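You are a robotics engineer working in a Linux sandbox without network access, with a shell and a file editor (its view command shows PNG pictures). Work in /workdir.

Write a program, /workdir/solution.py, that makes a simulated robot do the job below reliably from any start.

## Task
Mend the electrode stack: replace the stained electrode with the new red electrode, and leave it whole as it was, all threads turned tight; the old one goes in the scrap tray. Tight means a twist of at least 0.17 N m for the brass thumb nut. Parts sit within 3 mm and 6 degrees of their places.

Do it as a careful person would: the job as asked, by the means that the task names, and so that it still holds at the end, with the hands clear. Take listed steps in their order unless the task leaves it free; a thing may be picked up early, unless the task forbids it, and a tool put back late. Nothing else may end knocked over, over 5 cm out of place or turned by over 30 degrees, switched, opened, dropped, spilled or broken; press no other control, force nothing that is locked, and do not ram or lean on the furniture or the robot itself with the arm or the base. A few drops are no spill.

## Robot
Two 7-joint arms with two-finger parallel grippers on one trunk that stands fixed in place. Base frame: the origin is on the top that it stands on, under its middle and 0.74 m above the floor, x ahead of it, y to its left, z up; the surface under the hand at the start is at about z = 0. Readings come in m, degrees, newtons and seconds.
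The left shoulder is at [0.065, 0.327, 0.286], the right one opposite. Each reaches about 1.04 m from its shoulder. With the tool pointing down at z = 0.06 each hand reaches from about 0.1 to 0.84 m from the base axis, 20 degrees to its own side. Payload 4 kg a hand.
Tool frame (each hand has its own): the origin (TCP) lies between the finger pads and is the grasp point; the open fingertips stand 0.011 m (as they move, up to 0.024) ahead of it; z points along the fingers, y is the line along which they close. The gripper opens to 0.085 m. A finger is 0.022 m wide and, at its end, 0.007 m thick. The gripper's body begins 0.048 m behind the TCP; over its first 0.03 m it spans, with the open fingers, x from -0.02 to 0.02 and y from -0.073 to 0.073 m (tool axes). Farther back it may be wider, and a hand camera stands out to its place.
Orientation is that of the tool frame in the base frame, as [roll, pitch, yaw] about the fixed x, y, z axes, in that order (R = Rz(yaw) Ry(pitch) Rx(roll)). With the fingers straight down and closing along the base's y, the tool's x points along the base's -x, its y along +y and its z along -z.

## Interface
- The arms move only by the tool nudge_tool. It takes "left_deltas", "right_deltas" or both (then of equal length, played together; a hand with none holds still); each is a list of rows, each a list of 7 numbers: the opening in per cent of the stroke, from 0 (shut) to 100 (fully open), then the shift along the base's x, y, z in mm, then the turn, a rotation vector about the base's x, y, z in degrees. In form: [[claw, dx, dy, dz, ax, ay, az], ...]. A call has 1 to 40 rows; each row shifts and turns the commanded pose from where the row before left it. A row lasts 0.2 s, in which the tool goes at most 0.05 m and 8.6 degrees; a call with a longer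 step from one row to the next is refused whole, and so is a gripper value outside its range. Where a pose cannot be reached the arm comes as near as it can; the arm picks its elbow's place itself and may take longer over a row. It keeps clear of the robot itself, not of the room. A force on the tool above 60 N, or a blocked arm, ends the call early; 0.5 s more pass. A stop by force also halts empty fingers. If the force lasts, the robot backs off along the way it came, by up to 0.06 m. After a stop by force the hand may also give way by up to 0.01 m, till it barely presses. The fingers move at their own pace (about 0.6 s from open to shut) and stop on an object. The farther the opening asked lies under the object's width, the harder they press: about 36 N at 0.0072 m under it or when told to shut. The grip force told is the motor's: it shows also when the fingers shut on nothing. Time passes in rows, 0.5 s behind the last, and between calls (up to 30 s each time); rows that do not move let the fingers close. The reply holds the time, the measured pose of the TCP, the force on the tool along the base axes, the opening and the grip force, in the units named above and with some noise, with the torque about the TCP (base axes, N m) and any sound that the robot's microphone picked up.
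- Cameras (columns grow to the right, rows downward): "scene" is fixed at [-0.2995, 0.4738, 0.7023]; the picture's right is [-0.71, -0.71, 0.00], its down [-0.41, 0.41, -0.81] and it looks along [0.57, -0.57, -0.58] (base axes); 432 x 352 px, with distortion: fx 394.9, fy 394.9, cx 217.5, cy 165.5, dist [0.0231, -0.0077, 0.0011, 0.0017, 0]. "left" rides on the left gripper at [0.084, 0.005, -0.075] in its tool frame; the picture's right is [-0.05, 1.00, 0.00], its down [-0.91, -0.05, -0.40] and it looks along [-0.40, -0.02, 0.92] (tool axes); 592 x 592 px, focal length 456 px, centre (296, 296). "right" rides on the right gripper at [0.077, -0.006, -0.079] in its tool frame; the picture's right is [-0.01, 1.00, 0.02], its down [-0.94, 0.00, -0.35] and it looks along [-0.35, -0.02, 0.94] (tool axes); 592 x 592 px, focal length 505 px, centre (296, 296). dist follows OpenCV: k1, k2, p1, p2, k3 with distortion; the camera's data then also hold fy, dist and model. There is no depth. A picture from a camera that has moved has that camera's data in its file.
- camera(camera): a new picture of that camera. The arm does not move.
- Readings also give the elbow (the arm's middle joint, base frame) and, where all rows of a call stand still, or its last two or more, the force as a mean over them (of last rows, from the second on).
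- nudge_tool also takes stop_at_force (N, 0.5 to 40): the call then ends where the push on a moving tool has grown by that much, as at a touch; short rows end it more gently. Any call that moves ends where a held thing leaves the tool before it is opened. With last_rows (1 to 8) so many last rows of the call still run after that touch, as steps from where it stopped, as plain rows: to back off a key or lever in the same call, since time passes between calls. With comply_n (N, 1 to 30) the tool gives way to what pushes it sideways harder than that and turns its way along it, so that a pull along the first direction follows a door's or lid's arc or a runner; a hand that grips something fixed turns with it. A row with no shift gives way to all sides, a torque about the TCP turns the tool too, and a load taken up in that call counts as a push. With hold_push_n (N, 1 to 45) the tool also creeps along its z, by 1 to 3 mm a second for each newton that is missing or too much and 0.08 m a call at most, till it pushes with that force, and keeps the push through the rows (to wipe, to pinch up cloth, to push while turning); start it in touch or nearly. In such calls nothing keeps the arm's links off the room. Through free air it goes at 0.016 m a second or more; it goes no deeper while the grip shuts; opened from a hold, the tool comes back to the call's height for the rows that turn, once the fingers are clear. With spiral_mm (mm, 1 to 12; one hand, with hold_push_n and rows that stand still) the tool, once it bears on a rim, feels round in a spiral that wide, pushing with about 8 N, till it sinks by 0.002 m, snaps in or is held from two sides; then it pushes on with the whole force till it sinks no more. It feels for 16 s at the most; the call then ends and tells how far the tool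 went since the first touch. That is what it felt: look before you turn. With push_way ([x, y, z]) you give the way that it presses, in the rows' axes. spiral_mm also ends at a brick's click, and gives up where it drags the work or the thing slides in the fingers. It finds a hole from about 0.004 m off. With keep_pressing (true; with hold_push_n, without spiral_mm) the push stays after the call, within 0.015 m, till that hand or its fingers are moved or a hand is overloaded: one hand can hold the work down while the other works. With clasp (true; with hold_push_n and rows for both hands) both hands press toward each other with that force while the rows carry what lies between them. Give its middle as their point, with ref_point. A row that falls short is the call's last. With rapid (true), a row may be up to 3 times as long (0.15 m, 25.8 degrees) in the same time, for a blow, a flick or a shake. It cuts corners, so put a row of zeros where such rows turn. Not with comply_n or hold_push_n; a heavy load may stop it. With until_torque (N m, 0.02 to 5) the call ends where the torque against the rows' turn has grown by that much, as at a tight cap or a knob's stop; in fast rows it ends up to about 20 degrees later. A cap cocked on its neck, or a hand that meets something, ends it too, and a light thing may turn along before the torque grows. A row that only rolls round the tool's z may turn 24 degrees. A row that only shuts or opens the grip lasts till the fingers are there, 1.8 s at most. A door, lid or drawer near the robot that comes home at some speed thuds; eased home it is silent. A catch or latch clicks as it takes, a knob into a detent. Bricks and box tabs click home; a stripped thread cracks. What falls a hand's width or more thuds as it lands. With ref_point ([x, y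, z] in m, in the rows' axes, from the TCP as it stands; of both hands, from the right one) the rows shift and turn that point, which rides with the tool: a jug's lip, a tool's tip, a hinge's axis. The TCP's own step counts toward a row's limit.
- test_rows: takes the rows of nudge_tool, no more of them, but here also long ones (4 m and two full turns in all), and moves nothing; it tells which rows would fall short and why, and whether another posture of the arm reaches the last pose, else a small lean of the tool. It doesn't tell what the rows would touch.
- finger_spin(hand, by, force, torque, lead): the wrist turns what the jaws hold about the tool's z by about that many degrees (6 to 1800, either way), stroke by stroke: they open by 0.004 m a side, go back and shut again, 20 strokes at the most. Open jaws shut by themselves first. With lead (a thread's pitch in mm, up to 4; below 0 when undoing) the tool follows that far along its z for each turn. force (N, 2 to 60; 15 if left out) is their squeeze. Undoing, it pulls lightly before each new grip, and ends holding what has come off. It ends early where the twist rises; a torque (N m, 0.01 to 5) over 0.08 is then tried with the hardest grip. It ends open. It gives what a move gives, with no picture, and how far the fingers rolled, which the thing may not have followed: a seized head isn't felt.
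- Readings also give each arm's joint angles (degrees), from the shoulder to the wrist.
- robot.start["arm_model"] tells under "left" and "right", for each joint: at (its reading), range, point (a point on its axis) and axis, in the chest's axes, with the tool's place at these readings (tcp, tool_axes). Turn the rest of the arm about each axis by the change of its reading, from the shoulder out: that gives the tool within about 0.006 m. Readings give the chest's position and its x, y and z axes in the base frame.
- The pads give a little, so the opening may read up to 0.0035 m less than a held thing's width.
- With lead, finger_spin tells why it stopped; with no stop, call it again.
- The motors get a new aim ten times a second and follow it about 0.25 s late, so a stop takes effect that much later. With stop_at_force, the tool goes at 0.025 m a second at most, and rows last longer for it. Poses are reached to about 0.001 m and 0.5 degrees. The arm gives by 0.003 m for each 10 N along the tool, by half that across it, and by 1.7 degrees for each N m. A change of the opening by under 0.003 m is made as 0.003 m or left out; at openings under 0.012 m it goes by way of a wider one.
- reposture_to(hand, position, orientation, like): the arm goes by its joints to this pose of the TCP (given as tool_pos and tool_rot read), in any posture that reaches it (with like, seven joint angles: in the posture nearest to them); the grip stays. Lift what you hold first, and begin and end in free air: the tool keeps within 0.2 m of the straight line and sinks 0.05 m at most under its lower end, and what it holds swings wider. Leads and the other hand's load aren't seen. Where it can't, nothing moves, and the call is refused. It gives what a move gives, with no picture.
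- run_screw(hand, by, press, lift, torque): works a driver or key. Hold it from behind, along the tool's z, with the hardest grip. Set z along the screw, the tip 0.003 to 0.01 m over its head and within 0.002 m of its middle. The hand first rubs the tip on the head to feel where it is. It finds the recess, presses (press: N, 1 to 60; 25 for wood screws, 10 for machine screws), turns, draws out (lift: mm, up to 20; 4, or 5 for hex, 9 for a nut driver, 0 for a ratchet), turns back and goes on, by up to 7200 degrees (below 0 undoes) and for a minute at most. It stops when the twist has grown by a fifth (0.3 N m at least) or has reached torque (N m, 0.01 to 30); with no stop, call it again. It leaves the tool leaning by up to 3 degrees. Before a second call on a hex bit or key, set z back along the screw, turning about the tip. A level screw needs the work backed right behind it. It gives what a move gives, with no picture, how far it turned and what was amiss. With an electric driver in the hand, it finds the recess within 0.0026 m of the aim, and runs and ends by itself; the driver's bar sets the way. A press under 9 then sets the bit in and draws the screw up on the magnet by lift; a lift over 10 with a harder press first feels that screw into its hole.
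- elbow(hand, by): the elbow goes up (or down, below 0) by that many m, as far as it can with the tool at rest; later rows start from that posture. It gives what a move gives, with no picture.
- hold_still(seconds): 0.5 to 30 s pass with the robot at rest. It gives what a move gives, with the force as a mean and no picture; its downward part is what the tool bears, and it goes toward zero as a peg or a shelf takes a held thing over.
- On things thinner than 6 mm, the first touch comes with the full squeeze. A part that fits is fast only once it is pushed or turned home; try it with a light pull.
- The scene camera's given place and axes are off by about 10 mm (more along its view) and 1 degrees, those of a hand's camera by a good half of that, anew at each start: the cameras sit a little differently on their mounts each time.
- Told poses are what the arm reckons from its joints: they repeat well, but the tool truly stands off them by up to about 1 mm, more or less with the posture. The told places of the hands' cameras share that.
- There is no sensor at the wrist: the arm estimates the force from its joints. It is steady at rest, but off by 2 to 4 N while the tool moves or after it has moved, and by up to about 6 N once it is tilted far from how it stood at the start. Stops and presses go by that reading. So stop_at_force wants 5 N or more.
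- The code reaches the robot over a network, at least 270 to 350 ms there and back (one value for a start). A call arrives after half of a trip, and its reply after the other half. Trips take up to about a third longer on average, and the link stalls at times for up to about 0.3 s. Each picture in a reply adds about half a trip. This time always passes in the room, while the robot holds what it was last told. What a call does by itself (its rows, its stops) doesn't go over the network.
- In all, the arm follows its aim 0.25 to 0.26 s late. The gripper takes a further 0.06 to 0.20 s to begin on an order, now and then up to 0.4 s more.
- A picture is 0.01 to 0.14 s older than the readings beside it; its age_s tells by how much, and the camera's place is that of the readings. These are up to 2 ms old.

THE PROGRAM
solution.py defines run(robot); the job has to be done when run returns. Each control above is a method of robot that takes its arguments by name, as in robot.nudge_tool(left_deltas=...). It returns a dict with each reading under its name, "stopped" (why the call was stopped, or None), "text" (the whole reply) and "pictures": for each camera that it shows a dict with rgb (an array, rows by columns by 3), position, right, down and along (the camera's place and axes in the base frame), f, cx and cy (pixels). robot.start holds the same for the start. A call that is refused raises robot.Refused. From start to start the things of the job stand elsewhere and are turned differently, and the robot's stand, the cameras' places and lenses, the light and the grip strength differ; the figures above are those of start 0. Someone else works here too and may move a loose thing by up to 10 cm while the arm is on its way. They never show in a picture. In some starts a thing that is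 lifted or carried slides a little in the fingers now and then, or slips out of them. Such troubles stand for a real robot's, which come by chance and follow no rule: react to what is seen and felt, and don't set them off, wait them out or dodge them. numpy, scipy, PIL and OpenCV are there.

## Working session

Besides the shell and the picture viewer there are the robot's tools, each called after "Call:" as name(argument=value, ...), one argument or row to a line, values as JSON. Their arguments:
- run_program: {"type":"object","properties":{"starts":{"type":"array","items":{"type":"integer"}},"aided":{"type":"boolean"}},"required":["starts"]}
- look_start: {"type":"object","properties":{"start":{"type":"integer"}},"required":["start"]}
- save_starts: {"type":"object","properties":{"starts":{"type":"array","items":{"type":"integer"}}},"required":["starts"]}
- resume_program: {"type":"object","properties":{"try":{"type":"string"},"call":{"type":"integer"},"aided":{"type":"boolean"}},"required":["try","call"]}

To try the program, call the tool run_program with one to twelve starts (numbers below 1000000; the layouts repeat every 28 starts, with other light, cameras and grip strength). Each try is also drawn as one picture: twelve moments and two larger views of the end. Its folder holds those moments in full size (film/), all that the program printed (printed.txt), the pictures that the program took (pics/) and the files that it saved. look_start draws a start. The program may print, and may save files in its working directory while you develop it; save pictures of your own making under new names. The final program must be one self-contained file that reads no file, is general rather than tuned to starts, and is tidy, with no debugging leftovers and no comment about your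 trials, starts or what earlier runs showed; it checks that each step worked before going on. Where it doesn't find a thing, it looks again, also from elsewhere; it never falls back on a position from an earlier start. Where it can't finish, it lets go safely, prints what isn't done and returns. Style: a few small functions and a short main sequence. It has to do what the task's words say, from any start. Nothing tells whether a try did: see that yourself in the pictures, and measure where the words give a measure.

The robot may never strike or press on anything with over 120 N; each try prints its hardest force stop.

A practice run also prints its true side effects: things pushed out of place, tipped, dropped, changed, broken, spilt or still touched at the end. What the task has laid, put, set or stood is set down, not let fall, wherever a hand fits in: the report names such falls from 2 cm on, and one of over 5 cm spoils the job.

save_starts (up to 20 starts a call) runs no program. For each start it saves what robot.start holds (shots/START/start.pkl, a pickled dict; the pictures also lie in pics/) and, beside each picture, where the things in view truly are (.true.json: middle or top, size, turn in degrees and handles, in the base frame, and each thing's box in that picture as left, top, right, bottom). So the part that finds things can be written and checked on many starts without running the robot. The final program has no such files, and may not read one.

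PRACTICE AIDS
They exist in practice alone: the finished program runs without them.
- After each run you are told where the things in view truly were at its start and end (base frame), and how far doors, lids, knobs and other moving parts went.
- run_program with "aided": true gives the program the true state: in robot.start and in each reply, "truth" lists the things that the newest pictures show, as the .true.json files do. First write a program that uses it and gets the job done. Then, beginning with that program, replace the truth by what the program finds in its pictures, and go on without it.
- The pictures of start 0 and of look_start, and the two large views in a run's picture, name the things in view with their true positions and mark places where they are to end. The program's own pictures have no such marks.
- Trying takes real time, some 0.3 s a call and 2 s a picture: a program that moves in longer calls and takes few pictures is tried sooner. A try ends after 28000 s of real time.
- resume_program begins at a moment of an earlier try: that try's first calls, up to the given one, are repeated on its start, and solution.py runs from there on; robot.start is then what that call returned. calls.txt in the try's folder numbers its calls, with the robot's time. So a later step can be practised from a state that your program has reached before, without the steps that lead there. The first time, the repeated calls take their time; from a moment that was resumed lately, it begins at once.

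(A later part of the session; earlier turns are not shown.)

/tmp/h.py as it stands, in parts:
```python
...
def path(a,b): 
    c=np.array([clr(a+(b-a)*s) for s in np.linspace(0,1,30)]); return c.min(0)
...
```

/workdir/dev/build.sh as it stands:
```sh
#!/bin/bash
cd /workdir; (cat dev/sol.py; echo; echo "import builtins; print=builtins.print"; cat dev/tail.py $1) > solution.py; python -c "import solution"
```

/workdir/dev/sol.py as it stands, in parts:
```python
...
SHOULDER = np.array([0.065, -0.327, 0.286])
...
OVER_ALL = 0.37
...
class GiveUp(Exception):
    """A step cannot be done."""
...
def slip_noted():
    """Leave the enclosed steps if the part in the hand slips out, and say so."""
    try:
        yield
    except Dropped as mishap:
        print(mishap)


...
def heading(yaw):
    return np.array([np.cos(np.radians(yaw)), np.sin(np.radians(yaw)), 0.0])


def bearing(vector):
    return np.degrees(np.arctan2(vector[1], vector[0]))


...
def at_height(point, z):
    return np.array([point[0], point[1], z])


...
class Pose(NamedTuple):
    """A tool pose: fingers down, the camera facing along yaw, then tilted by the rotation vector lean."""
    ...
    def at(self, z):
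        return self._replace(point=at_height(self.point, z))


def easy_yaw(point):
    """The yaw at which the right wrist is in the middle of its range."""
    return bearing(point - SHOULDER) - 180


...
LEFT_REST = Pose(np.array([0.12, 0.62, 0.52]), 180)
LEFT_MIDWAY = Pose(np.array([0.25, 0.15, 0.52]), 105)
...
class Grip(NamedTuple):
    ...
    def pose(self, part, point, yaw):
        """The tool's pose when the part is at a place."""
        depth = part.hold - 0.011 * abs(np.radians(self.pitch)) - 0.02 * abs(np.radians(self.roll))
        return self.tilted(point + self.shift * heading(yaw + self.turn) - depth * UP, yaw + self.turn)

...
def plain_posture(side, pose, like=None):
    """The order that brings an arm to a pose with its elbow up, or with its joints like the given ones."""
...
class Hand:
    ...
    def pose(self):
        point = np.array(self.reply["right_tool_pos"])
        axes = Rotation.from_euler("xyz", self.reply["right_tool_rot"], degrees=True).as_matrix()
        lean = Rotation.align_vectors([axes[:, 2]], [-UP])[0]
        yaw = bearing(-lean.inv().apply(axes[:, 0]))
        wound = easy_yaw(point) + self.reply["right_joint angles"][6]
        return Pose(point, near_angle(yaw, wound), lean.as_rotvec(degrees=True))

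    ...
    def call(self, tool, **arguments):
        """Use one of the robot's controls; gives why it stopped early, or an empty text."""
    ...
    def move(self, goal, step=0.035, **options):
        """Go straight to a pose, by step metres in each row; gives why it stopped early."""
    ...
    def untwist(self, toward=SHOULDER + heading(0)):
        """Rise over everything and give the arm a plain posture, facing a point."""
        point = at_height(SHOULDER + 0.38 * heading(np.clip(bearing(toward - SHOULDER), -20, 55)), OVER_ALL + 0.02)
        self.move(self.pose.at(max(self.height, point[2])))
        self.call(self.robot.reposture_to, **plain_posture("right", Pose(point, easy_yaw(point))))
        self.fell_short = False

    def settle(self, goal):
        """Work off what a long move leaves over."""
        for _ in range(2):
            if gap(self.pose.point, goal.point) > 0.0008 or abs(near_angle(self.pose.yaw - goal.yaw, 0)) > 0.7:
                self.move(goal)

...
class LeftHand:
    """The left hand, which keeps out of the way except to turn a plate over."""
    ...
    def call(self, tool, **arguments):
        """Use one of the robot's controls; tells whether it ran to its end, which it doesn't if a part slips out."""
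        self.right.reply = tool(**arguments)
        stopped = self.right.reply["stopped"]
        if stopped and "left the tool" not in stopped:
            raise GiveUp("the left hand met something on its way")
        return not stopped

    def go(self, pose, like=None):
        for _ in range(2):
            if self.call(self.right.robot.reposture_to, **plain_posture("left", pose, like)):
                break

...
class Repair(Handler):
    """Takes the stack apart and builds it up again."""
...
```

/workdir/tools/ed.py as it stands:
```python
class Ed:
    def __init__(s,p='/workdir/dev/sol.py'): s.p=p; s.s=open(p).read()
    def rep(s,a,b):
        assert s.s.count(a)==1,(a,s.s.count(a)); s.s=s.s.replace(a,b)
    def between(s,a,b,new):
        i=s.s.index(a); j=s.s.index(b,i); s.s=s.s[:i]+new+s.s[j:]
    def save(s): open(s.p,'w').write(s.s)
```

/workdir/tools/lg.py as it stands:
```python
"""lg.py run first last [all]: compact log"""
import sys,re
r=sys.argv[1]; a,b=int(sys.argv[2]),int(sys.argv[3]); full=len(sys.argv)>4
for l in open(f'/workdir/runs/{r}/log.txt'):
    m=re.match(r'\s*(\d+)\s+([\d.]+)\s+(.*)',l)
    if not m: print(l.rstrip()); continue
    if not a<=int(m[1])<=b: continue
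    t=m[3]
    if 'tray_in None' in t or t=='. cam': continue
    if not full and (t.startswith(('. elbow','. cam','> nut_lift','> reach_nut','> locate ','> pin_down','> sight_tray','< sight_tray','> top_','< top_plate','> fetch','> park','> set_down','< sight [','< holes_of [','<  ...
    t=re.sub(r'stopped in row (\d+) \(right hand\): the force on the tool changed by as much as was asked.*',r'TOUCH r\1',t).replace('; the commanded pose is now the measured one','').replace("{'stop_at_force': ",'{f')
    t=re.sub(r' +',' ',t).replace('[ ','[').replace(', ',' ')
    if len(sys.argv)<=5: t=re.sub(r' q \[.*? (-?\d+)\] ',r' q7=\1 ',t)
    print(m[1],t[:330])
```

Call:
run_program(
  starts=[133,134,135,136,137,138,139,140,144,149],
)

```text
start 133: the program ran to its end; ended at 1766 s after 544 calls; force stops 0; side effects: none; picture: runs/053_start133/film.png
truly, at the start (base frame, m): white electrode middle [0.312, 0.034, 0.015], turned -97.0 degrees; green electrode middle [0.312, 0.034, 0.031], turned -97.0 degrees; red electrode middle [0.351, 0.197, 0.0], turned 1.0 degrees; yellow electrode middle [0.312, 0.034, 0.062], turned -97.0 degrees; purple electrode middle [0.312, 0.034, 0.077], turned -97.0 degrees; blue electrode middle [0.312, 0.034, 0.093], turned -97.0 degrees; clamp bar middle [0.312, 0.034, 0.106], turned -97.0 degrees; brass thumb nut middle [0.316, 0.07, 0.119], turned -97.0 degrees; brass thumb nut middle [0.308, -0.003, 0.12], turned 67.0 degrees; stained electrode middle [0.312, 0.034, 0.047], turned -97.0 degrees; scrap tray inside top [0.216, -0.121, -0.004], turned -45.0 degrees; leaflet middle [0.534, 0.031, 0.125], turned -91.0 degrees; scrap tray middle [0.216, -0.121, 0.005], turned -45.0 degrees; service case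 middle [0.513, 0.51, 0.028], turned -96.0 degrees
truly, at the end (base frame, m): white electrode middle [0.312, 0.034, 0.015], turned -97.0 degrees; green electrode middle [0.313, 0.034, 0.031], turned -97.0 degrees; red electrode middle [0.312, 0.034, 0.047], turned -97.0 degrees; yellow electrode middle [0.312, 0.034, 0.062], turned -97.0 degrees; purple electrode middle [0.312, 0.033, 0.077], turned -97.0 degrees; blue electrode middle [0.313, 0.034, 0.093], turned -97.0 degrees; clamp bar middle [0.312, 0.034, 0.106], turned -97.0 degrees; brass thumb nut middle [0.316, 0.07, 0.119], turned -169.0 degrees; brass thumb nut middle [0.308, -0.003, 0.119], turned 110.0 degrees; stained electrode middle [0.217, -0.121, 0.004], turned -45.0 degrees; scrap tray inside top [0.216, -0.121, -0.004], turned -45.0 degrees; leaflet middle [0.534, 0.031, 0.125], turned -91.0 degrees; scrap tray middle [0.216, -0.121, 0.005], turned -45.0 degrees
the thumb nut slipped out of the fingers
the thumb nut slipped out of the fingers
calls 544 sim 1765.6 cpu 13

start 134: the program ran to its end; ended at 1368 s after 450 calls; force stops 0; side effects: none; picture: runs/053_start134/film.png
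truly, at the start (base frame, m): white electrode middle [0.311, 0.011, 0.013], turned -82.0 degrees; green electrode middle [0.311, 0.011, 0.029], turned -82.0 degrees; yellow electrode middle [0.311, 0.011, 0.059], turned -82.0 degrees; purple electrode middle [0.311, 0.011, 0.074], turned -82.0 degrees; blue electrode middle [0.311, 0.011, 0.089], turned -82.0 degrees; clamp bar middle [0.311, 0.011, 0.102], turned -82.0 degrees; brass thumb nut middle [0.306, 0.047, 0.116], turned -120.0 degrees; brass thumb nut middle [0.316, -0.024, 0.115], turned 172.0 degrees; stained electrode middle [0.311, 0.011, 0.044], turned -82.0 degrees; scrap tray inside top [0.2, -0.169, -0.004], turned -89.0 degrees; leaflet middle [0.548, 0.116, 0.125], turned -89.0 degrees; scrap tray middle [0.2, -0.169, 0.004], turned -89.0 degrees; service case middle [0.451, 0.472, 0.028], turned -94.0 degrees
truly, at the end (base frame, m): white electrode middle [0.311, 0.012, 0.013], turned -82.0 degrees; green electrode middle [0.311, 0.012, 0.029], turned -82.0 degrees; red electrode middle [0.311, 0.012, 0.044], turned -82.0 degrees; yellow electrode middle [0.311, 0.012, 0.059], turned -82.0 degrees; purple electrode middle [0.311, 0.011, 0.074], turned -82.0 degrees; blue electrode middle [0.311, 0.012, 0.089], turned -82.0 degrees; clamp bar middle [0.311, 0.012, 0.102], turned -82.0 degrees; brass thumb nut middle [0.306, 0.047, 0.114], turned 142.0 degrees; brass thumb nut middle [0.316, -0.024, 0.114], turned 68.0 degrees; stained electrode middle [0.201, -0.17, 0.003], turned -89.0 degrees; scrap tray inside top [0.2, -0.169, -0.004], turned -89.0 degrees; leaflet middle [0.548, 0.116, 0.125], turned -89.0 degrees; scrap tray middle [0.2, -0.169, 0.004], turned -89.0 degrees
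the red electrode slipped out of the fingers
calls 450 sim 1368.0 cpu 9

start 135: the program ran to its end; ended at 1320 s after 460 calls; force stops 0; side effects: none; picture: runs/053_start135/film.png
truly, at the start (base frame, m): white electrode middle [0.322, -0.093, 0.015], turned -75.0 degrees; green electrode middle [0.322, -0.093, 0.032], turned -75.0 degrees; red electrode middle [0.208, 0.125, -0.001], turned 179.0 degrees; yellow electrode middle [0.322, -0.093, 0.066], turned -75.0 degrees; purple electrode middle [0.322, -0.093, 0.082], turned -75.0 degrees; blue electrode middle [0.322, -0.093, 0.099], turned -75.0 degrees; clamp bar middle [0.322, -0.093, 0.113], turned -75.0 degrees; brass thumb nut middle [0.312, -0.055, 0.128], turned -16.0 degrees; brass thumb nut middle [0.332, -0.131, 0.129], turned 80.0 degrees; stained electrode middle [0.322, -0.093, 0.049], turned -75.0 degrees; scrap tray inside top [0.341, -0.321, -0.005], turned -39.0 degrees; leaflet middle [0.571, 0.027, 0.124], turned -70.0 degrees; scrap tray middle [0.341, -0.321, 0.004], turned -39.0 degrees
truly, at the end (base frame, m): white electrode middle [0.322, -0.093, 0.015], turned -75.0 degrees; green electrode middle [0.322, -0.093, 0.032], turned -76.0 degrees; red electrode middle [0.322, -0.093, 0.049], turned 104.0 degrees; yellow electrode middle [0.322, -0.092, 0.066], turned -76.0 degrees; purple electrode middle [0.322, -0.093, 0.082], turned -75.0 degrees; blue electrode middle [0.323, -0.093, 0.099], turned -75.0 degrees; clamp bar middle [0.323, -0.094, 0.113], turned -75.0 degrees; brass thumb nut middle [0.312, -0.055, 0.127], turned 151.0 degrees; brass thumb nut middle [0.332, -0.131, 0.127], turned -35.0 degrees; stained electrode middle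 [0.341, -0.323, 0.003], turned -40.0 degrees; scrap tray inside top [0.341, -0.321, -0.005], turned -39.0 degrees; leaflet middle [0.571, 0.027, 0.124], turned -70.0 degrees; scrap tray middle [0.341, -0.321, 0.004], turned -39.0 degrees
the yellow electrode slipped out of the fingers
calls 460 sim 1319.5 cpu 9

start 136: the program ran to its end; ended at 1615 s after 460 calls; force stops 0; side effects: none; picture: runs/053_start136/film.png
truly, at the start (base frame, m): white electrode middle [0.275, 0.021, 0.019], turned -78.0 degrees; green electrode middle [0.275, 0.021, 0.035], turned -78.0 degrees; red electrode middle [0.228, 0.117, 0.005], turned -165.0 degrees; yellow electrode middle [0.275, 0.021, 0.065], turned -78.0 degrees; purple electrode middle [0.275, 0.021, 0.08], turned -78.0 degrees; blue electrode middle [0.275, 0.021, 0.095], turned -78.0 degrees; clamp bar middle [0.275, 0.021, 0.108], turned -78.0 degrees; stained electrode middle [0.275, 0.021, 0.05], turned -78.0 degrees; leaflet middle [0.503, -0.038, 0.131], turned -89.0 degrees; scrap tray middle [0.195, -0.141, 0.01], turned -104.0 degrees; spares case middle [0.488, -0.437, 0.024], turned -78.0 degrees
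truly, at the end (base frame, m): white electrode middle [0.274, 0.021, 0.019], turned -78.0 degrees; green electrode middle [0.275, 0.021, 0.035], turned -78.0 degrees; red electrode middle [0.275, 0.022, 0.05], turned -77.0 degrees; yellow electrode middle [0.274, 0.022, 0.065], turned -77.0 degrees; purple electrode middle [0.275, 0.022, 0.08], turned -78.0 degrees; blue electrode middle [0.275, 0.021, 0.094], turned -78.0 degrees; clamp bar middle [0.275, 0.022, 0.107], turned -77.0 degrees; brass thumb nut middle [0.267, 0.056, 0.12], turned -7.0 degrees; brass thumb nut middle [0.282, -0.013, 0.12], turned -49.0 degrees; stained electrode middle [0.197, -0.14, 0.009], turned -104.0 degrees; scrap tray inside top [0.195, -0.141, 0.002], turned -104.0 degrees; leaflet middle [0.503, -0.038, 0.131], turned -89.0 degrees; scrap tray middle [0.195, -0.141, 0.01], turned -104.0 degrees
calls 460 sim 1614.7 cpu 10

start 137: the program ran to its end; ended at 1532 s after 456 calls; force stops 0; side effects: none; picture: runs/053_start137/film.png
truly, at the start (base frame, m): white electrode middle [0.292, 0.041, 0.019], turned -79.0 degrees; green electrode middle [0.292, 0.041, 0.035], turned -79.0 degrees; red electrode middle [0.293, 0.179, 0.005], turned -173.0 degrees; yellow electrode middle [0.292, 0.041, 0.065], turned -79.0 degrees; purple electrode middle [0.292, 0.041, 0.08], turned -79.0 degrees; blue electrode middle [0.292, 0.041, 0.095], turned -79.0 degrees; clamp bar middle [0.292, 0.041, 0.109], turned -79.0 degrees; brass thumb nut middle [0.285, 0.076, 0.121], turned -79.0 degrees; brass thumb nut middle [0.299, 0.006, 0.122], turned 105.0 degrees; stained electrode middle [0.292, 0.041, 0.05], turned -79.0 degrees; scrap tray inside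 top [0.235, -0.174, 0.001], turned -109.0 degrees; leaflet middle [0.499, 0.199, 0.13], turned -66.0 degrees; scrap tray middle [0.235, -0.174, 0.009], turned -109.0 degrees; spares case middle [0.559, -0.356, 0.022], turned -95.0 degrees
truly, at the end (base frame, m): white electrode middle [0.292, 0.041, 0.019], turned -79.0 degrees; green electrode middle [0.292, 0.041, 0.035], turned -79.0 degrees; red electrode middle [0.292, 0.041, 0.05], turned 101.0 degrees; yellow electrode middle [0.292, 0.041, 0.065], turned -79.0 degrees; purple electrode middle [0.292, 0.041, 0.08], turned -78.0 degrees; blue electrode middle [0.292, 0.041, 0.095], turned -79.0 degrees; clamp bar middle [0.292, 0.041, 0.108], turned -78.0 degrees; brass thumb nut middle [0.285, 0.076, 0.121], turned -39.0 degrees; brass thumb nut middle [0.299, 0.006, 0.121], turned -82.0 degrees; stained electrode middle [0.238, -0.175, 0.009], turned -108.0 degrees; scrap tray inside top [0.236, -0.173, 0.001], turned -109.0 degrees; leaflet middle [0.499, 0.199, 0.13], turned -66.0 degrees; scrap tray middle [0.236, -0.173, 0.009], turned -109.0 degrees
calls 456 sim 1531.4 cpu 9

start 138: the program ran to its end; ended at 386 s after 88 calls; force stops 0; side effects: ion nut1 was turned back after it was tightened; picture: runs/053_start138/film.png
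truly, at the start (base frame, m): white electrode middle [0.279, -0.089, 0.023], turned -92.0 degrees; green electrode middle [0.279, -0.089, 0.04], turned -92.0 degrees; red electrode middle [0.267, 0.123, 0.007], turned -83.0 degrees; yellow electrode middle [0.279, -0.089, 0.074], turned -92.0 degrees; purple electrode middle [0.279, -0.089, 0.091], turned -92.0 degrees; blue electrode middle [0.279, -0.089, 0.108], turned -92.0 degrees; clamp bar middle [0.279, -0.089, 0.122], turned -92.0 degrees; brass thumb nut middle [0.281, -0.049, 0.137], turned -92.0 degrees; brass thumb nut middle [0.278, -0.129, 0.137], turned 18.0 degrees; stained electrode middle [0.279, -0.089, 0.057], turned -92.0 degrees; scrap tray inside top [0.238, -0.287, 0.003], turned -106.0 degrees; leaflet middle [0.55, -0.164, 0.131], turned -97.0 degrees; scrap tray middle [0.238, -0.287, 0.011], turned -106.0 degrees
truly, at the end (base frame, m): white electrode middle [0.279, -0.089, 0.023], turned -92.0 degrees; green electrode middle [0.279, -0.089, 0.04], turned -92.0 degrees; red electrode middle [0.267, 0.123, 0.007], turned -83.0 degrees; yellow electrode middle [0.279, -0.089, 0.074], turned -92.0 degrees; purple electrode middle [0.279, -0.089, 0.091], turned -92.0 degrees; blue electrode middle [0.279, -0.089, 0.108], turned -92.0 degrees; clamp bar middle [0.279, -0.089, 0.123], turned -92.0 degrees; brass thumb nut middle [0.388, -0.077, 0.006], turned -49.0 degrees; brass thumb nut middle [0.278, -0.129, 0.139], turned -145.0 degrees; stained electrode middle [0.279, -0.089, 0.057], turned -92.0 degrees; scrap tray inside top [0.238, -0.287, 0.003], turned -106.0 degrees; scrap tray middle [0.238, -0.287, 0.011], turned -106.0 degrees; leaflet middle [0.55, -0.164, 0.131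], turned -97.0 degrees
Stopped: it found no way there; nothing moved. Not done: stained electrode to the scrap tray; stack rebuilt with the red electrode; both nuts tight.
calls 87 sim 385.4 cpu 3

start 139: the program ran to its end; ended at 1482 s after 431 calls; force stops 0; side effects: none; picture: runs/053_start139/film.png
truly, at the start (base frame, m): white electrode middle [0.313, 0.008, 0.024], turned -84.0 degrees; green electrode middle [0.313, 0.008, 0.042], turned -84.0 degrees; red electrode middle [0.297, 0.202, 0.008], turned 9.0 degrees; yellow electrode middle [0.313, 0.008, 0.076], turned -84.0 degrees; purple electrode middle [0.313, 0.008, 0.093], turned -84.0 degrees; blue electrode middle [0.313, 0.008, 0.11], turned -84.0 degrees; clamp bar middle [0.313, 0.008, 0.125], turned -84.0 degrees; brass thumb nut middle [0.309, 0.048, 0.139], turned -84.0 degrees; brass thumb nut middle [0.317, -0.033, 0.139], turned -84.0 degrees; stained electrode middle [0.313, 0.008, 0.059], turned -84.0 degrees; leaflet middle [0.523, -0.051, 0.132], turned -97.0 degrees; scrap tray middle [0.187, -0.184, 0.013], turned -122.0 degrees; spares case middle [0.562, -0.406, 0.025], turned -90.0 degrees
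truly, at the end (base frame, m): white electrode middle [0.313, 0.008, 0.024], turned -84.0 degrees; green electrode middle [0.313, 0.008, 0.042], turned -85.0 degrees; red electrode middle [0.313, 0.008, 0.059], turned 96.0 degrees; yellow electrode middle [0.313, 0.008, 0.076], turned -84.0 degrees; purple electrode middle [0.313, 0.008, 0.093], turned -84.0 degrees; blue electrode middle [0.314, 0.008, 0.11], turned -85.0 degrees; clamp bar middle [0.313, 0.008, 0.125], turned -84.0 degrees; brass thumb nut middle [0.309, 0.048, 0.139], turned -172.0 degrees; brass thumb nut middle [0.317, -0.033, 0.139], turned -115.0 degrees; stained electrode middle [0.19, -0.181, 0.012], turned -121.0 degrees; scrap tray inside top [0.187, -0.184, 0.004], turned -122.0 degrees; leaflet middle [0.523, -0.051, 0.132], turned -97.0 degrees; scrap tray middle [0.187, -0.184, 0.013], turned -122.0 degrees
calls 431 sim 1481.9 cpu 9

start 140: the program ran to its end; ended at 1579 s after 440 calls; force stops 0; side effects: none; picture: runs/053_start140/film.png
truly, at the start (base frame, m): white electrode middle [0.321, 0.058, 0.022], turned -98.0 degrees; green electrode middle [0.321, 0.058, 0.039], turned -98.0 degrees; red electrode middle [0.211, 0.174, 0.008], turned -178.0 degrees; yellow electrode middle [0.321, 0.058, 0.07], turned -98.0 degrees; purple electrode middle [0.321, 0.058, 0.086], turned -98.0 degrees; blue electrode middle [0.321, 0.058, 0.102], turned -98.0 degrees; clamp bar middle [0.321, 0.058, 0.115], turned -98.0 degrees; brass thumb nut middle [0.326, 0.095, 0.129], turned -98.0 degrees; brass thumb nut middle [0.316, 0.021, 0.129], turned -98.0 degrees; stained electrode middle [0.321, 0.058, 0.055], turned -98.0 degrees; leaflet middle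 [0.53, 0.024, 0.132], turned -78.0 degrees
truly, at the end (base frame, m): white electrode middle [0.321, 0.058, 0.022], turned -98.0 degrees; green electrode middle [0.321, 0.058, 0.038], turned -98.0 degrees; red electrode middle [0.321, 0.059, 0.054], turned -98.0 degrees; yellow electrode middle [0.321, 0.059, 0.07], turned -98.0 degrees; purple electrode middle [0.321, 0.058, 0.085], turned -99.0 degrees; blue electrode middle [0.32, 0.058, 0.101], turned -98.0 degrees; clamp bar middle [0.321, 0.057, 0.115], turned -98.0 degrees; brass thumb nut middle [0.326, 0.095, 0.128], turned 41.0 degrees; brass thumb nut middle [0.316, 0.021, 0.128], turned -161.0 degrees; stained electrode middle [0.117, -0.108, 0.012], turned -120.0 degrees; scrap tray inside top [0.117, -0.111, 0.004], turned -118.0 degrees; leaflet middle [0.53, 0.024, 0.132], turned -78.0 degrees; scrap tray middle [0.117, -0.111, 0.012], turned -118.0 degrees
calls 440 sim 1579.2 cpu 9

start 144: the program ran to its end; ended at 1514 s after 443 calls; force stops 0; side effects: none; picture: runs/053_start144/film.png
truly, at the start (base frame, m): white electrode middle [0.244, 0.033, 0.022], turned -88.0 degrees; green electrode middle [0.244, 0.033, 0.038], turned -88.0 degrees; red electrode middle [0.257, 0.157, 0.007], turned 180.0 degrees; yellow electrode middle [0.244, 0.033, 0.069], turned -88.0 degrees; purple electrode middle [0.244, 0.033, 0.084], turned -88.0 degrees; blue electrode middle [0.244, 0.033, 0.099], turned -88.0 degrees; clamp bar middle [0.244, 0.033, 0.113], turned -88.0 degrees; brass thumb nut middle [0.243, 0.07, 0.125], turned -88.0 degrees; brass thumb nut middle [0.246, -0.003, 0.126], turned -61.0 degrees; stained electrode middle [0.244, 0.033, 0.053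], turned -88.0 degrees; scrap tray inside top [0.108, -0.159, 0.003], turned -70.0 degrees; leaflet middle [0.483, -0.055, 0.132], turned -103.0 degrees; spares case middle [0.398, -0.403, 0.023], turned -93.0 degrees
truly, at the end (base frame, m): white electrode middle [0.244, 0.034, 0.021], turned -88.0 degrees; green electrode middle [0.244, 0.034, 0.037], turned -88.0 degrees; red electrode middle [0.244, 0.034, 0.053], turned 92.0 degrees; yellow electrode middle [0.244, 0.033, 0.068], turned -88.0 degrees; purple electrode middle [0.244, 0.034, 0.083], turned -87.0 degrees; blue electrode middle [0.244, 0.034, 0.099], turned -88.0 degrees; clamp bar middle [0.244, 0.033, 0.112], turned -88.0 degrees; brass thumb nut middle [0.243, 0.07, 0.125], turned -89.0 degrees; brass thumb nut middle [0.246, -0.003, 0.125], turned -25.0 degrees; stained electrode middle [0.108, -0.162, 0.011], turned -71.0 degrees; scrap tray inside top [0.108, -0.159, 0.003], turned -70.0 degrees; leaflet middle [0.483, -0.055, 0.132], turned -103.0 degrees; scrap tray middle [0.108, -0.159, 0.012], turned -70.0 degrees
calls 443 sim 1514.2 cpu 9

start 149: the program ran to its end; ended at 1310 s after 418 calls; force stops 0; side effects: none; picture: runs/053_start149/film.png
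truly, at the start (base frame, m): white electrode middle [0.251, -0.005, 0.02], turned -95.0 degrees; green electrode middle [0.251, -0.005, 0.037], turned -95.0 degrees; red electrode middle [0.202, 0.173, 0.004], turned 179.0 degrees; yellow electrode middle [0.251, -0.005, 0.07], turned -95.0 degrees; purple electrode middle [0.251, -0.005, 0.087], turned -95.0 degrees; blue electrode middle [0.251, -0.005, 0.104], turned -95.0 degrees; clamp bar middle [0.251, -0.005, 0.118], turned -95.0 degrees; brass thumb nut middle [0.255, 0.034, 0.133], turned 164.0 degrees; brass thumb nut middle [0.247, -0.045, 0.132], turned -95.0 degrees; stained electrode middle [0.251, -0.005, 0.054], turned -95.0 degrees; scrap tray inside top [0.091, -0.152, 0.0], turned -78.0 degrees; leaflet middle [0.477, 0.038, 0.129], turned -96.0 degrees; spares case middle [0.407, -0.456, 0.022], turned -111.0 degrees; service case middle [0.466, 0.456, 0.034], turned -95.0 degrees
truly, at the end (base frame, m): white electrode middle [0.252, -0.005, 0.02], turned -95.0 degrees; green electrode middle [0.252, -0.005, 0.037], turned -95.0 degrees; red electrode middle [0.252, -0.005, 0.054], turned -95.0 degrees; yellow electrode middle [0.252, -0.005, 0.07], turned -96.0 degrees; purple electrode middle [0.252, -0.006, 0.087], turned -95.0 degrees; blue electrode middle [0.252, -0.006, 0.103], turned -95.0 degrees; clamp bar middle [0.251, -0.006, 0.118], turned -96.0 degrees; brass thumb nut middle [0.255, 0.034, 0.132], turned 61.0 degrees; brass thumb nut middle [0.247, -0.045, 0.132], turned -147.0 degrees; stained electrode middle [0.084, -0.154, 0.008], turned 98.0 degrees; scrap tray inside top [0.091, -0.152, 0.0], turned -78.0 degrees; leaflet middle [0.477, 0.038, 0.129], turned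 -96.0 degrees; scrap tray middle [0.091, -0.152, 0.009], turned -78.0 degrees
calls 418 sim 1309.5 cpu 9
```

```bash
cd /workdir; python tools/lg.py 053_start138 74 90 all q | cut -c1-300; echo; grep -h -B2 "> untwist" runs/049_*/log.txt runs/053_*/log.txt runs/041_*/log.txt | grep " q \[" | grep -v LEFT | sed -E 's/.*(nudge|finge) [0-9]+ +(\{[^}]*\})? *(\[[^]]*\]).* q (\[[^]]*\]) (e[0-9.]*).*/\1 \3 \4 \5/' | grep nudge | head -60
```

```text
74 . nudge 1 [0.388 -0.0768 0.0278] [-179.9 0.1 87.5] F [1.3 1.5 2.1] w 0.0363 q [12 46 -38 111 45 39 9] e0.58
75 . nudge 3 [0.3882 -0.076 0.0674] [179.8 -0.4 87.5] F [1.1 1.3 -0.1] w 0.0363 q [9 42 -42 110 41 43 12] e0.60
75 < set_down True
75 < remove_nut <thumb nut [0.388 -0.076 0.0141] -92.4>
75 > remove_nut [0.2777 -0.1288 0.1437]
75 > nut_lift <thumb nut [0.2777 -0.1288 0.1437] -92.4> [0.2777 -0.1288 0.1437]
76 . nudge 1 [0.3881 -0.0759 0.0675] [179.9 -0.4 87.5] F [1.0 1.3 -0.2] w 0.0406 q [9 42 -42 110 41 43 12] e0.60
77 . nudge 4 [0.3878 -0.0761 0.194 ] [179.8 -0.5 87.5] F [0.1 1.1 1.7] w 0.0406 q [2 31 -52 102 27 61 24] e0.65
78 . nudge 4 [0.2774 -0.1288 0.194 ] [179.8 0.2 87.4] F [1.7 1.0 1.2] w 0.0406 q [-8 16 -62 121 18 53 24] e0.69
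79 < nut_lift 0.0007
79 > unscrew <thumb nut [0.2777 -0.1288 0.1451] -92.4> [0.2777 -0.1288 0.1437] 0.0007
79 > reach_nut <thumb nut [0.2777 -0.1288 0.1451] -92.4>
80 . nudge 1 [0.2788 -0.1279 0.1746] [-179.5 0.1 88.1] F [-0.7 -0.1 4.1] w 0.0406 q [-6 19 -59 122 21 50 22] e0.69
81 . nudge 1 [0.2776 -0.1292 0.1738] [-180.0 0.2 87.5] F [-0.6 1.0 3.5] w 0.0406 q [-5 19 -59 123 21 50 21] e0.69
82 . nudge 4 {f6} [0.2776 -0.1292 0.1579] [-180.0 -0.1 87.2] F [0.5 0.3 3.5] w 0.0406 q [-3 20 -57 125 24 46 18] e0.68
83 . finge 0 {'by': -1800 'lead': -1.0} [0.278 -0.1286 0.1614] [179.7 0.5 -72.9] F [1.7 0.2 1.3] w 0.0355 q [-12 57 -101 124 57 80 175] e0.52 fingers rolled: -920.0 strokes: 6
83 < unscrew False
83 > nut_lift <thumb nut [0.2777 -0.1288 0.1451] -92.4> [0.2777 -0.1288 0.1437]
84 . nudge 1 [0.278 -0.1286 0.1614] [179.7 0.5 -72.9] F [1.6 0.2 1.3] w 0.0406 q [-12 57 -101 124 57 80 175] e0.52
84 > untwist [0.2777 -0.1288 0.1943]
85 . nudge 7 [0.2769 -0.1281 0.3898] [179.7 0.5 -72.9] F [1.2 1.6 -0.4] w 0.0406 q [-7 52 -129 92 44 117 175] e0.55
85 ! untwist Refused('it found no way there; nothing moved')
85 ! nut_lift Refused('it found no way there; nothing moved')
85 ! remove_nut Refused('it found no way there; nothing moved')
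85 PRINT Stopped: it found no way there; nothing moved. Not done: stained electrode to the scrap tray; stack rebuilt with the red electrode; both nuts tight.
85 > stand_clear
86 . nudge 1 [0.2769 -0.1281 0.3898] [179.7 0.5 -72.9] F [1.2 1.6 -0.4] w 0.0523 q [-7 52 -129 92 44 117 175] e0.55
87 . nudge 3 [0.2777 -0.1283 0.3302] [179.7 0.4 -73.0] F [0.3 -0.1 2.9] w 0.0523 q [-8 57 -126 102 46 111 172] e0.52
87 PRINT calls 87 sim 385.4 cpu 3

nudge [ 0.2676 -0.1587  0.1402] [ -16   57 -101  131   59   76  175] e0.52
nudge [ 0.2671 -0.1588  0.145 ] [ -16   56 -101  130   58   76  176] e0.52
nudge [ 0.2653 -0.2305  0.1424] [ -28   65 -113  137   58   86  175] e0.47
nudge [ 0.2657 -0.1944  0.1607] [ -88  -14 -107  132  -19   46   83] e0.69
nudge [ 0.2667 -0.159   0.1396] [  99   56  108  133  -53   79 -176] e0.52
nudge [ 0.2653 -0.2293  0.139 ] [ 148   -9  120  140   14   35 -171] e0.70
nudge [ 0.2661 -0.2083  0.2202] [ -48   28 -103  125   30   65   53] e0.66
nudge [0.2255 0.1288 0.0611] [ 57  53   1 143  24 -70   7] e0.54
nudge [0.2266 0.1292 0.0607] [ 35  58 -29 142  10 -62  34] e0.51
nudge [ 0.278  -0.1286  0.1614] [ -12   57 -101  124   57   80  175] e0.52
nudge [ 0.2667 -0.1591  0.1416] [ -17   56 -100  131   58   75  175] e0.52
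nudge [ 0.2665 -0.159   0.1434] [ -17   57 -101  131   58   76  176] e0.52
nudge [ 0.2646 -0.2312  0.1413] [ -27   66 -113  137   58   87  174] e0.47
nudge [ 0.2666 -0.1591  0.1406] [ 100   55  108  134  -53   78 -175] e0.52
nudge [ 0.2641 -0.2304  0.1406] [ 146   -8  119  140   12   36 -168] e0.70
nudge [ 0.3027 -0.1268  0.151 ] [  97   55  102  124  -54   79 -176] e0.52
```

```bash
cd /workdir && python - <<'E'
import sys; sys.path.insert(0,'/workdir/tools')
from ed import Ed
e=Ed()
e.between('    def untwist(self','    def settle(self','''    def untwist(self, toward=SHOULDER + heading(0)):
        """Rise over everything and give the arm a plain posture, facing a point; in stages, if one swing is refused."""
        point = at_height(SHOULDER + 0.38 * heading(np.clip(bearing(toward - SHOULDER), -20, 55)), OVER_ALL + 0.02)
        goal = Pose(point, easy_yaw(point))
        self.move(self.pose.at(max(self.height, point[2])))
        for _ in range(2):
            with contextlib.suppress(self.robot.Refused):
                self.call(self.robot.reposture_to, **plain_posture("right", goal))
                break
            self.call(self.robot.elbow, hand="right", by=0.2)
            self.move(goal)
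        self.fell_short = False

''')
e.rep('''    def nudge(self, opening, ahead=0.0, roll=0.0):''','''    def withdraw(self):
        """Go to the resting place the long way round, with the right hand out of the way."""
        with slip_noted():
            self.right.untwist()
        self.go(LEFT_MIDWAY)
        self.go(LEFT_REST)

    def nudge(self, opening, ahead=0.0, roll=0.0):''')
e.rep('''        with slip_noted():
            hand.untwist()
        left.go(LEFT_MIDWAY)
        left.go(LEFT_REST)
''','''        left.withdraw()
''')
e.rep('''    robot = hand.robot
    rises''','''    robot, left = hand.robot, LeftHand(hand)
    rises''')
e.rep('''    LeftHand(hand).go(LEFT_REST)
''','''    try:
        left.go(LEFT_REST)
    except robot.Refused:
        left.withdraw()
''')
e.save()
E
cat > exp/r138.py <<'E'
REPLAY=('053_start138',85)
_rn=Repair.top_plate
def top_plate(self): raise GiveUp('end of test')
Repair.top_plate=top_plate
E
dev/build.sh exp/r138.py; awk 'length>120' dev/sol.py; tail -4 runs/053_start138/calls.txt
```

```text
84 379.9 s nudge_tool
85 382.2 s nudge_tool
86 384.0 s nudge_tool
87 385.4 s nudge_tool
```

Call:
resume_program(
  try="runs/053_start138",
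  call=85,
)

```text
start 138: the program ran to its end; ended at 536 s after 32 calls; force stops 0; side effects: none; picture: runs/054_start138/film.png
truly, at the start (base frame, m): white electrode middle [0.279, -0.089, 0.023], turned -92.0 degrees; green electrode middle [0.279, -0.089, 0.04], turned -92.0 degrees; red electrode middle [0.267, 0.123, 0.007], turned -83.0 degrees; yellow electrode middle [0.279, -0.089, 0.074], turned -92.0 degrees; purple electrode middle [0.279, -0.089, 0.091], turned -92.0 degrees; blue electrode middle [0.279, -0.089, 0.108], turned -92.0 degrees; clamp bar middle [0.279, -0.089, 0.122], turned -92.0 degrees; brass thumb nut middle [0.281, -0.049, 0.137], turned -92.0 degrees; brass thumb nut middle [0.278, -0.129, 0.137], turned 18.0 degrees; stained electrode middle [0.279, -0.089, 0.057], turned -92.0 degrees; scrap tray inside top [0.238, -0.287, 0.003], turned -106.0 degrees; leaflet middle [0.55, -0.164, 0.131], turned -97.0 degrees; scrap tray middle [0.238, -0.287, 0.011], turned -106.0 degrees
truly, at the end (base frame, m): white electrode middle [0.279, -0.089, 0.023], turned -92.0 degrees; green electrode middle [0.279, -0.089, 0.04], turned -92.0 degrees; red electrode middle [0.267, 0.123, 0.007], turned -83.0 degrees; yellow electrode middle [0.279, -0.089, 0.074], turned -92.0 degrees; purple electrode middle [0.279, -0.089, 0.091], turned -92.0 degrees; blue electrode middle [0.279, -0.089, 0.108], turned -92.0 degrees; clamp bar middle [0.279, -0.089, 0.123], turned -92.0 degrees; brass thumb nut middle [0.388, -0.077, 0.006], turned -49.0 degrees; brass thumb nut middle [0.18, -0.061, 0.006], turned -29.0 degrees; stained electrode middle [0.279, -0.089, 0.057], turned -92.0 degrees; scrap tray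 inside top [0.238, -0.287, 0.003], turned -106.0 degrees; scrap tray middle [0.238, -0.287, 0.011], turned -106.0 degrees
Stopped: end of test. Not done: stained electrode to the scrap tray; stack rebuilt with the red electrode; both nuts tight.
calls 116 sim 536.3 cpu 3
```

```bash
cd /workdir && python tools/lg.py 054_start138 85 100 all q | cut -c1-260; grep -n "turned back" -r runs/*/printed.txt | head; grep -c "spin\|'by': 90\|'by': -360" runs/049_*/log.txt runs/053_*/log.txt
```

```text
85 . nudge 7 [0.2769 -0.1281 0.3898] [179.7 0.5 -72.9] F [1.2 1.6 -0.4] w 0.0406 q [-7 52 -129 92 44 117 175] e0.55
86 . elbow 0 {'by': 0.2} [0.2769 -0.128 0.3899] [179.7 0.5 -72.9] F [1.0 1.7 -0.4] w 0.0406 q [-7 52 -129 92 44 117 175] e0.55 right hand out of reach approached as far as the arm can: row 1
87 . nudge 31 [0.3434 -0.0697 0.3906] [-179.8 0.0 43.3] F [0.5 0.1 1.8] w 0.0406 q [3 16 -53 79 12 91 -12] e0.69
88 . repos 0 [0.343 -0.0679 0.39 ] [179.9 0.2 43.2] F [0.2 0.8 1.7] w 0.0406 q [41 10 -2 80 0 90 0] e0.70
89 . nudge 1 [0.3433 -0.0682 0.3698] [-179.9 0.0 43.1] F [0.2 0.2 2.7] w 0.0406 q [41 10 -2 84 0 86 0] e0.70
90 . nudge 6 [0.2777 -0.1284 0.3701] [179.8 -0.2 87.2] F [0.8 1.4 1.0] w 0.0406 q [38 -2 -5 97 0 85 45] e0.71
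91 . nudge 6 [0.2769 -0.1295 0.1937] [-179.9 0.2 87.7] F [0.9 0.5 3.0] w 0.0406 q [37 8 -6 122 1 51 44] e0.70
92 < nut_lift 0.0039
92 > unscrew <thumb nut [0.2777 -0.1288 0.1482] -92.4> [0.2777 -0.1288 0.1437] 0.0039
92 > reach_nut <thumb nut [0.2777 -0.1288 0.1482] -92.4>
93 . nudge 1 [0.2781 -0.1282 0.1776] [-179.9 0.1 87.7] F [0.7 0.8 2.9] w 0.0406 q [37 10 -6 124 1 47 44] e0.70
94 . nudge 5 {f6} [0.2771 -0.1291 0.1613] [-179.9 0.1 87.7] F [0.1 0.5 3.6] w 0.0406 q [37 11 -6 125 2 44 43] e0.70
95 . finge 0 {'by': -1800 'lead': -1.0} [0.278 -0.1282 0.1654] [179.6 0.4 -72.3] F [1.1 0.6 0.5] w 0.0355 q [-12 58 -102 123 56 81 175] e0.51 fingers rolled: -920.0 strokes: 6
96 . nudge 1 [0.278 -0.1282 0.1655] [179.6 0.4 -72.3] F [1.0 0.6 0.8] w 0.0238 q [-12 58 -102 123 56 81 175] e0.51
97 . nudge 7 {f8} [0.278 -0.1282 0.1655] [179.6 0.4 -72.4] F [1.0 0.5 0.6] w 0.0238 q [-12 59 -103 123 57 83 174] e0.51 TOUCH r3
98 . finge 0 {'by': 90 'lead': 1.0} [0.2784 -0.1286 0.1651] [179.6 -0.2 -162.4] F [-0.1 -0.1 1.3] w 0.0355 q [-15 37 -84 124 43 60 105] e0.63 fingers rolled: 90.0 strokes: 2
98 < unscrew False
98 > nut_lift <thumb nut [0.2777 -0.1288 0.1482] -92.4> [0.2777 -0.1288 0.1437]
99 . nudge 1 [0.2784 -0.1286 0.1651] [179.6 -0.2 -162.4] F [-0.1 0.0 1.3] w 0.0406 q [-15 37 -84 124 43 60 105] e0.63
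100 . nudge 1 [0.2783 -0.1283 0.195 ] [179.6 0.0 -162.3] F [1.1 1.6 0.4] w 0.0406 q [-19 35 -89 120 39 64 109] e0.63
runs/049_start113/log.txt:0
runs/049_start124/log.txt:0
runs/049_start125/log.txt:0
runs/049_start126/log.txt:0
runs/049_start127/log.txt:1
runs/049_start128/log.txt:0
runs/049_start129/log.txt:0
runs/049_start130/log.txt:0
runs/049_start131/log.txt:0
runs/049_start132/log.txt:1
runs/053_start133/log.txt:1
runs/053_start134/log.txt:0
runs/053_start135/log.txt:0
runs/053_start136/log.txt:0
runs/053_start137/log.txt:0
runs/053_start138/log.txt:0
runs/053_start139/log.txt:0
runs/053_start140/log.txt:0
runs/053_start144/log.txt:1
runs/053_start149/log.txt:0
```

```bash
cd /workdir && python - <<'E'
import sys; sys.path.insert(0,'/workdir/tools')
from ed import Ed
e=Ed()
e.rep('''            self.call(self.robot.elbow, hand="right", by=0.2)
''','')
e.save()
E
cp dev/sol.py dev/sol_v8.py && dev/build.sh
```

```text
(no output)
```

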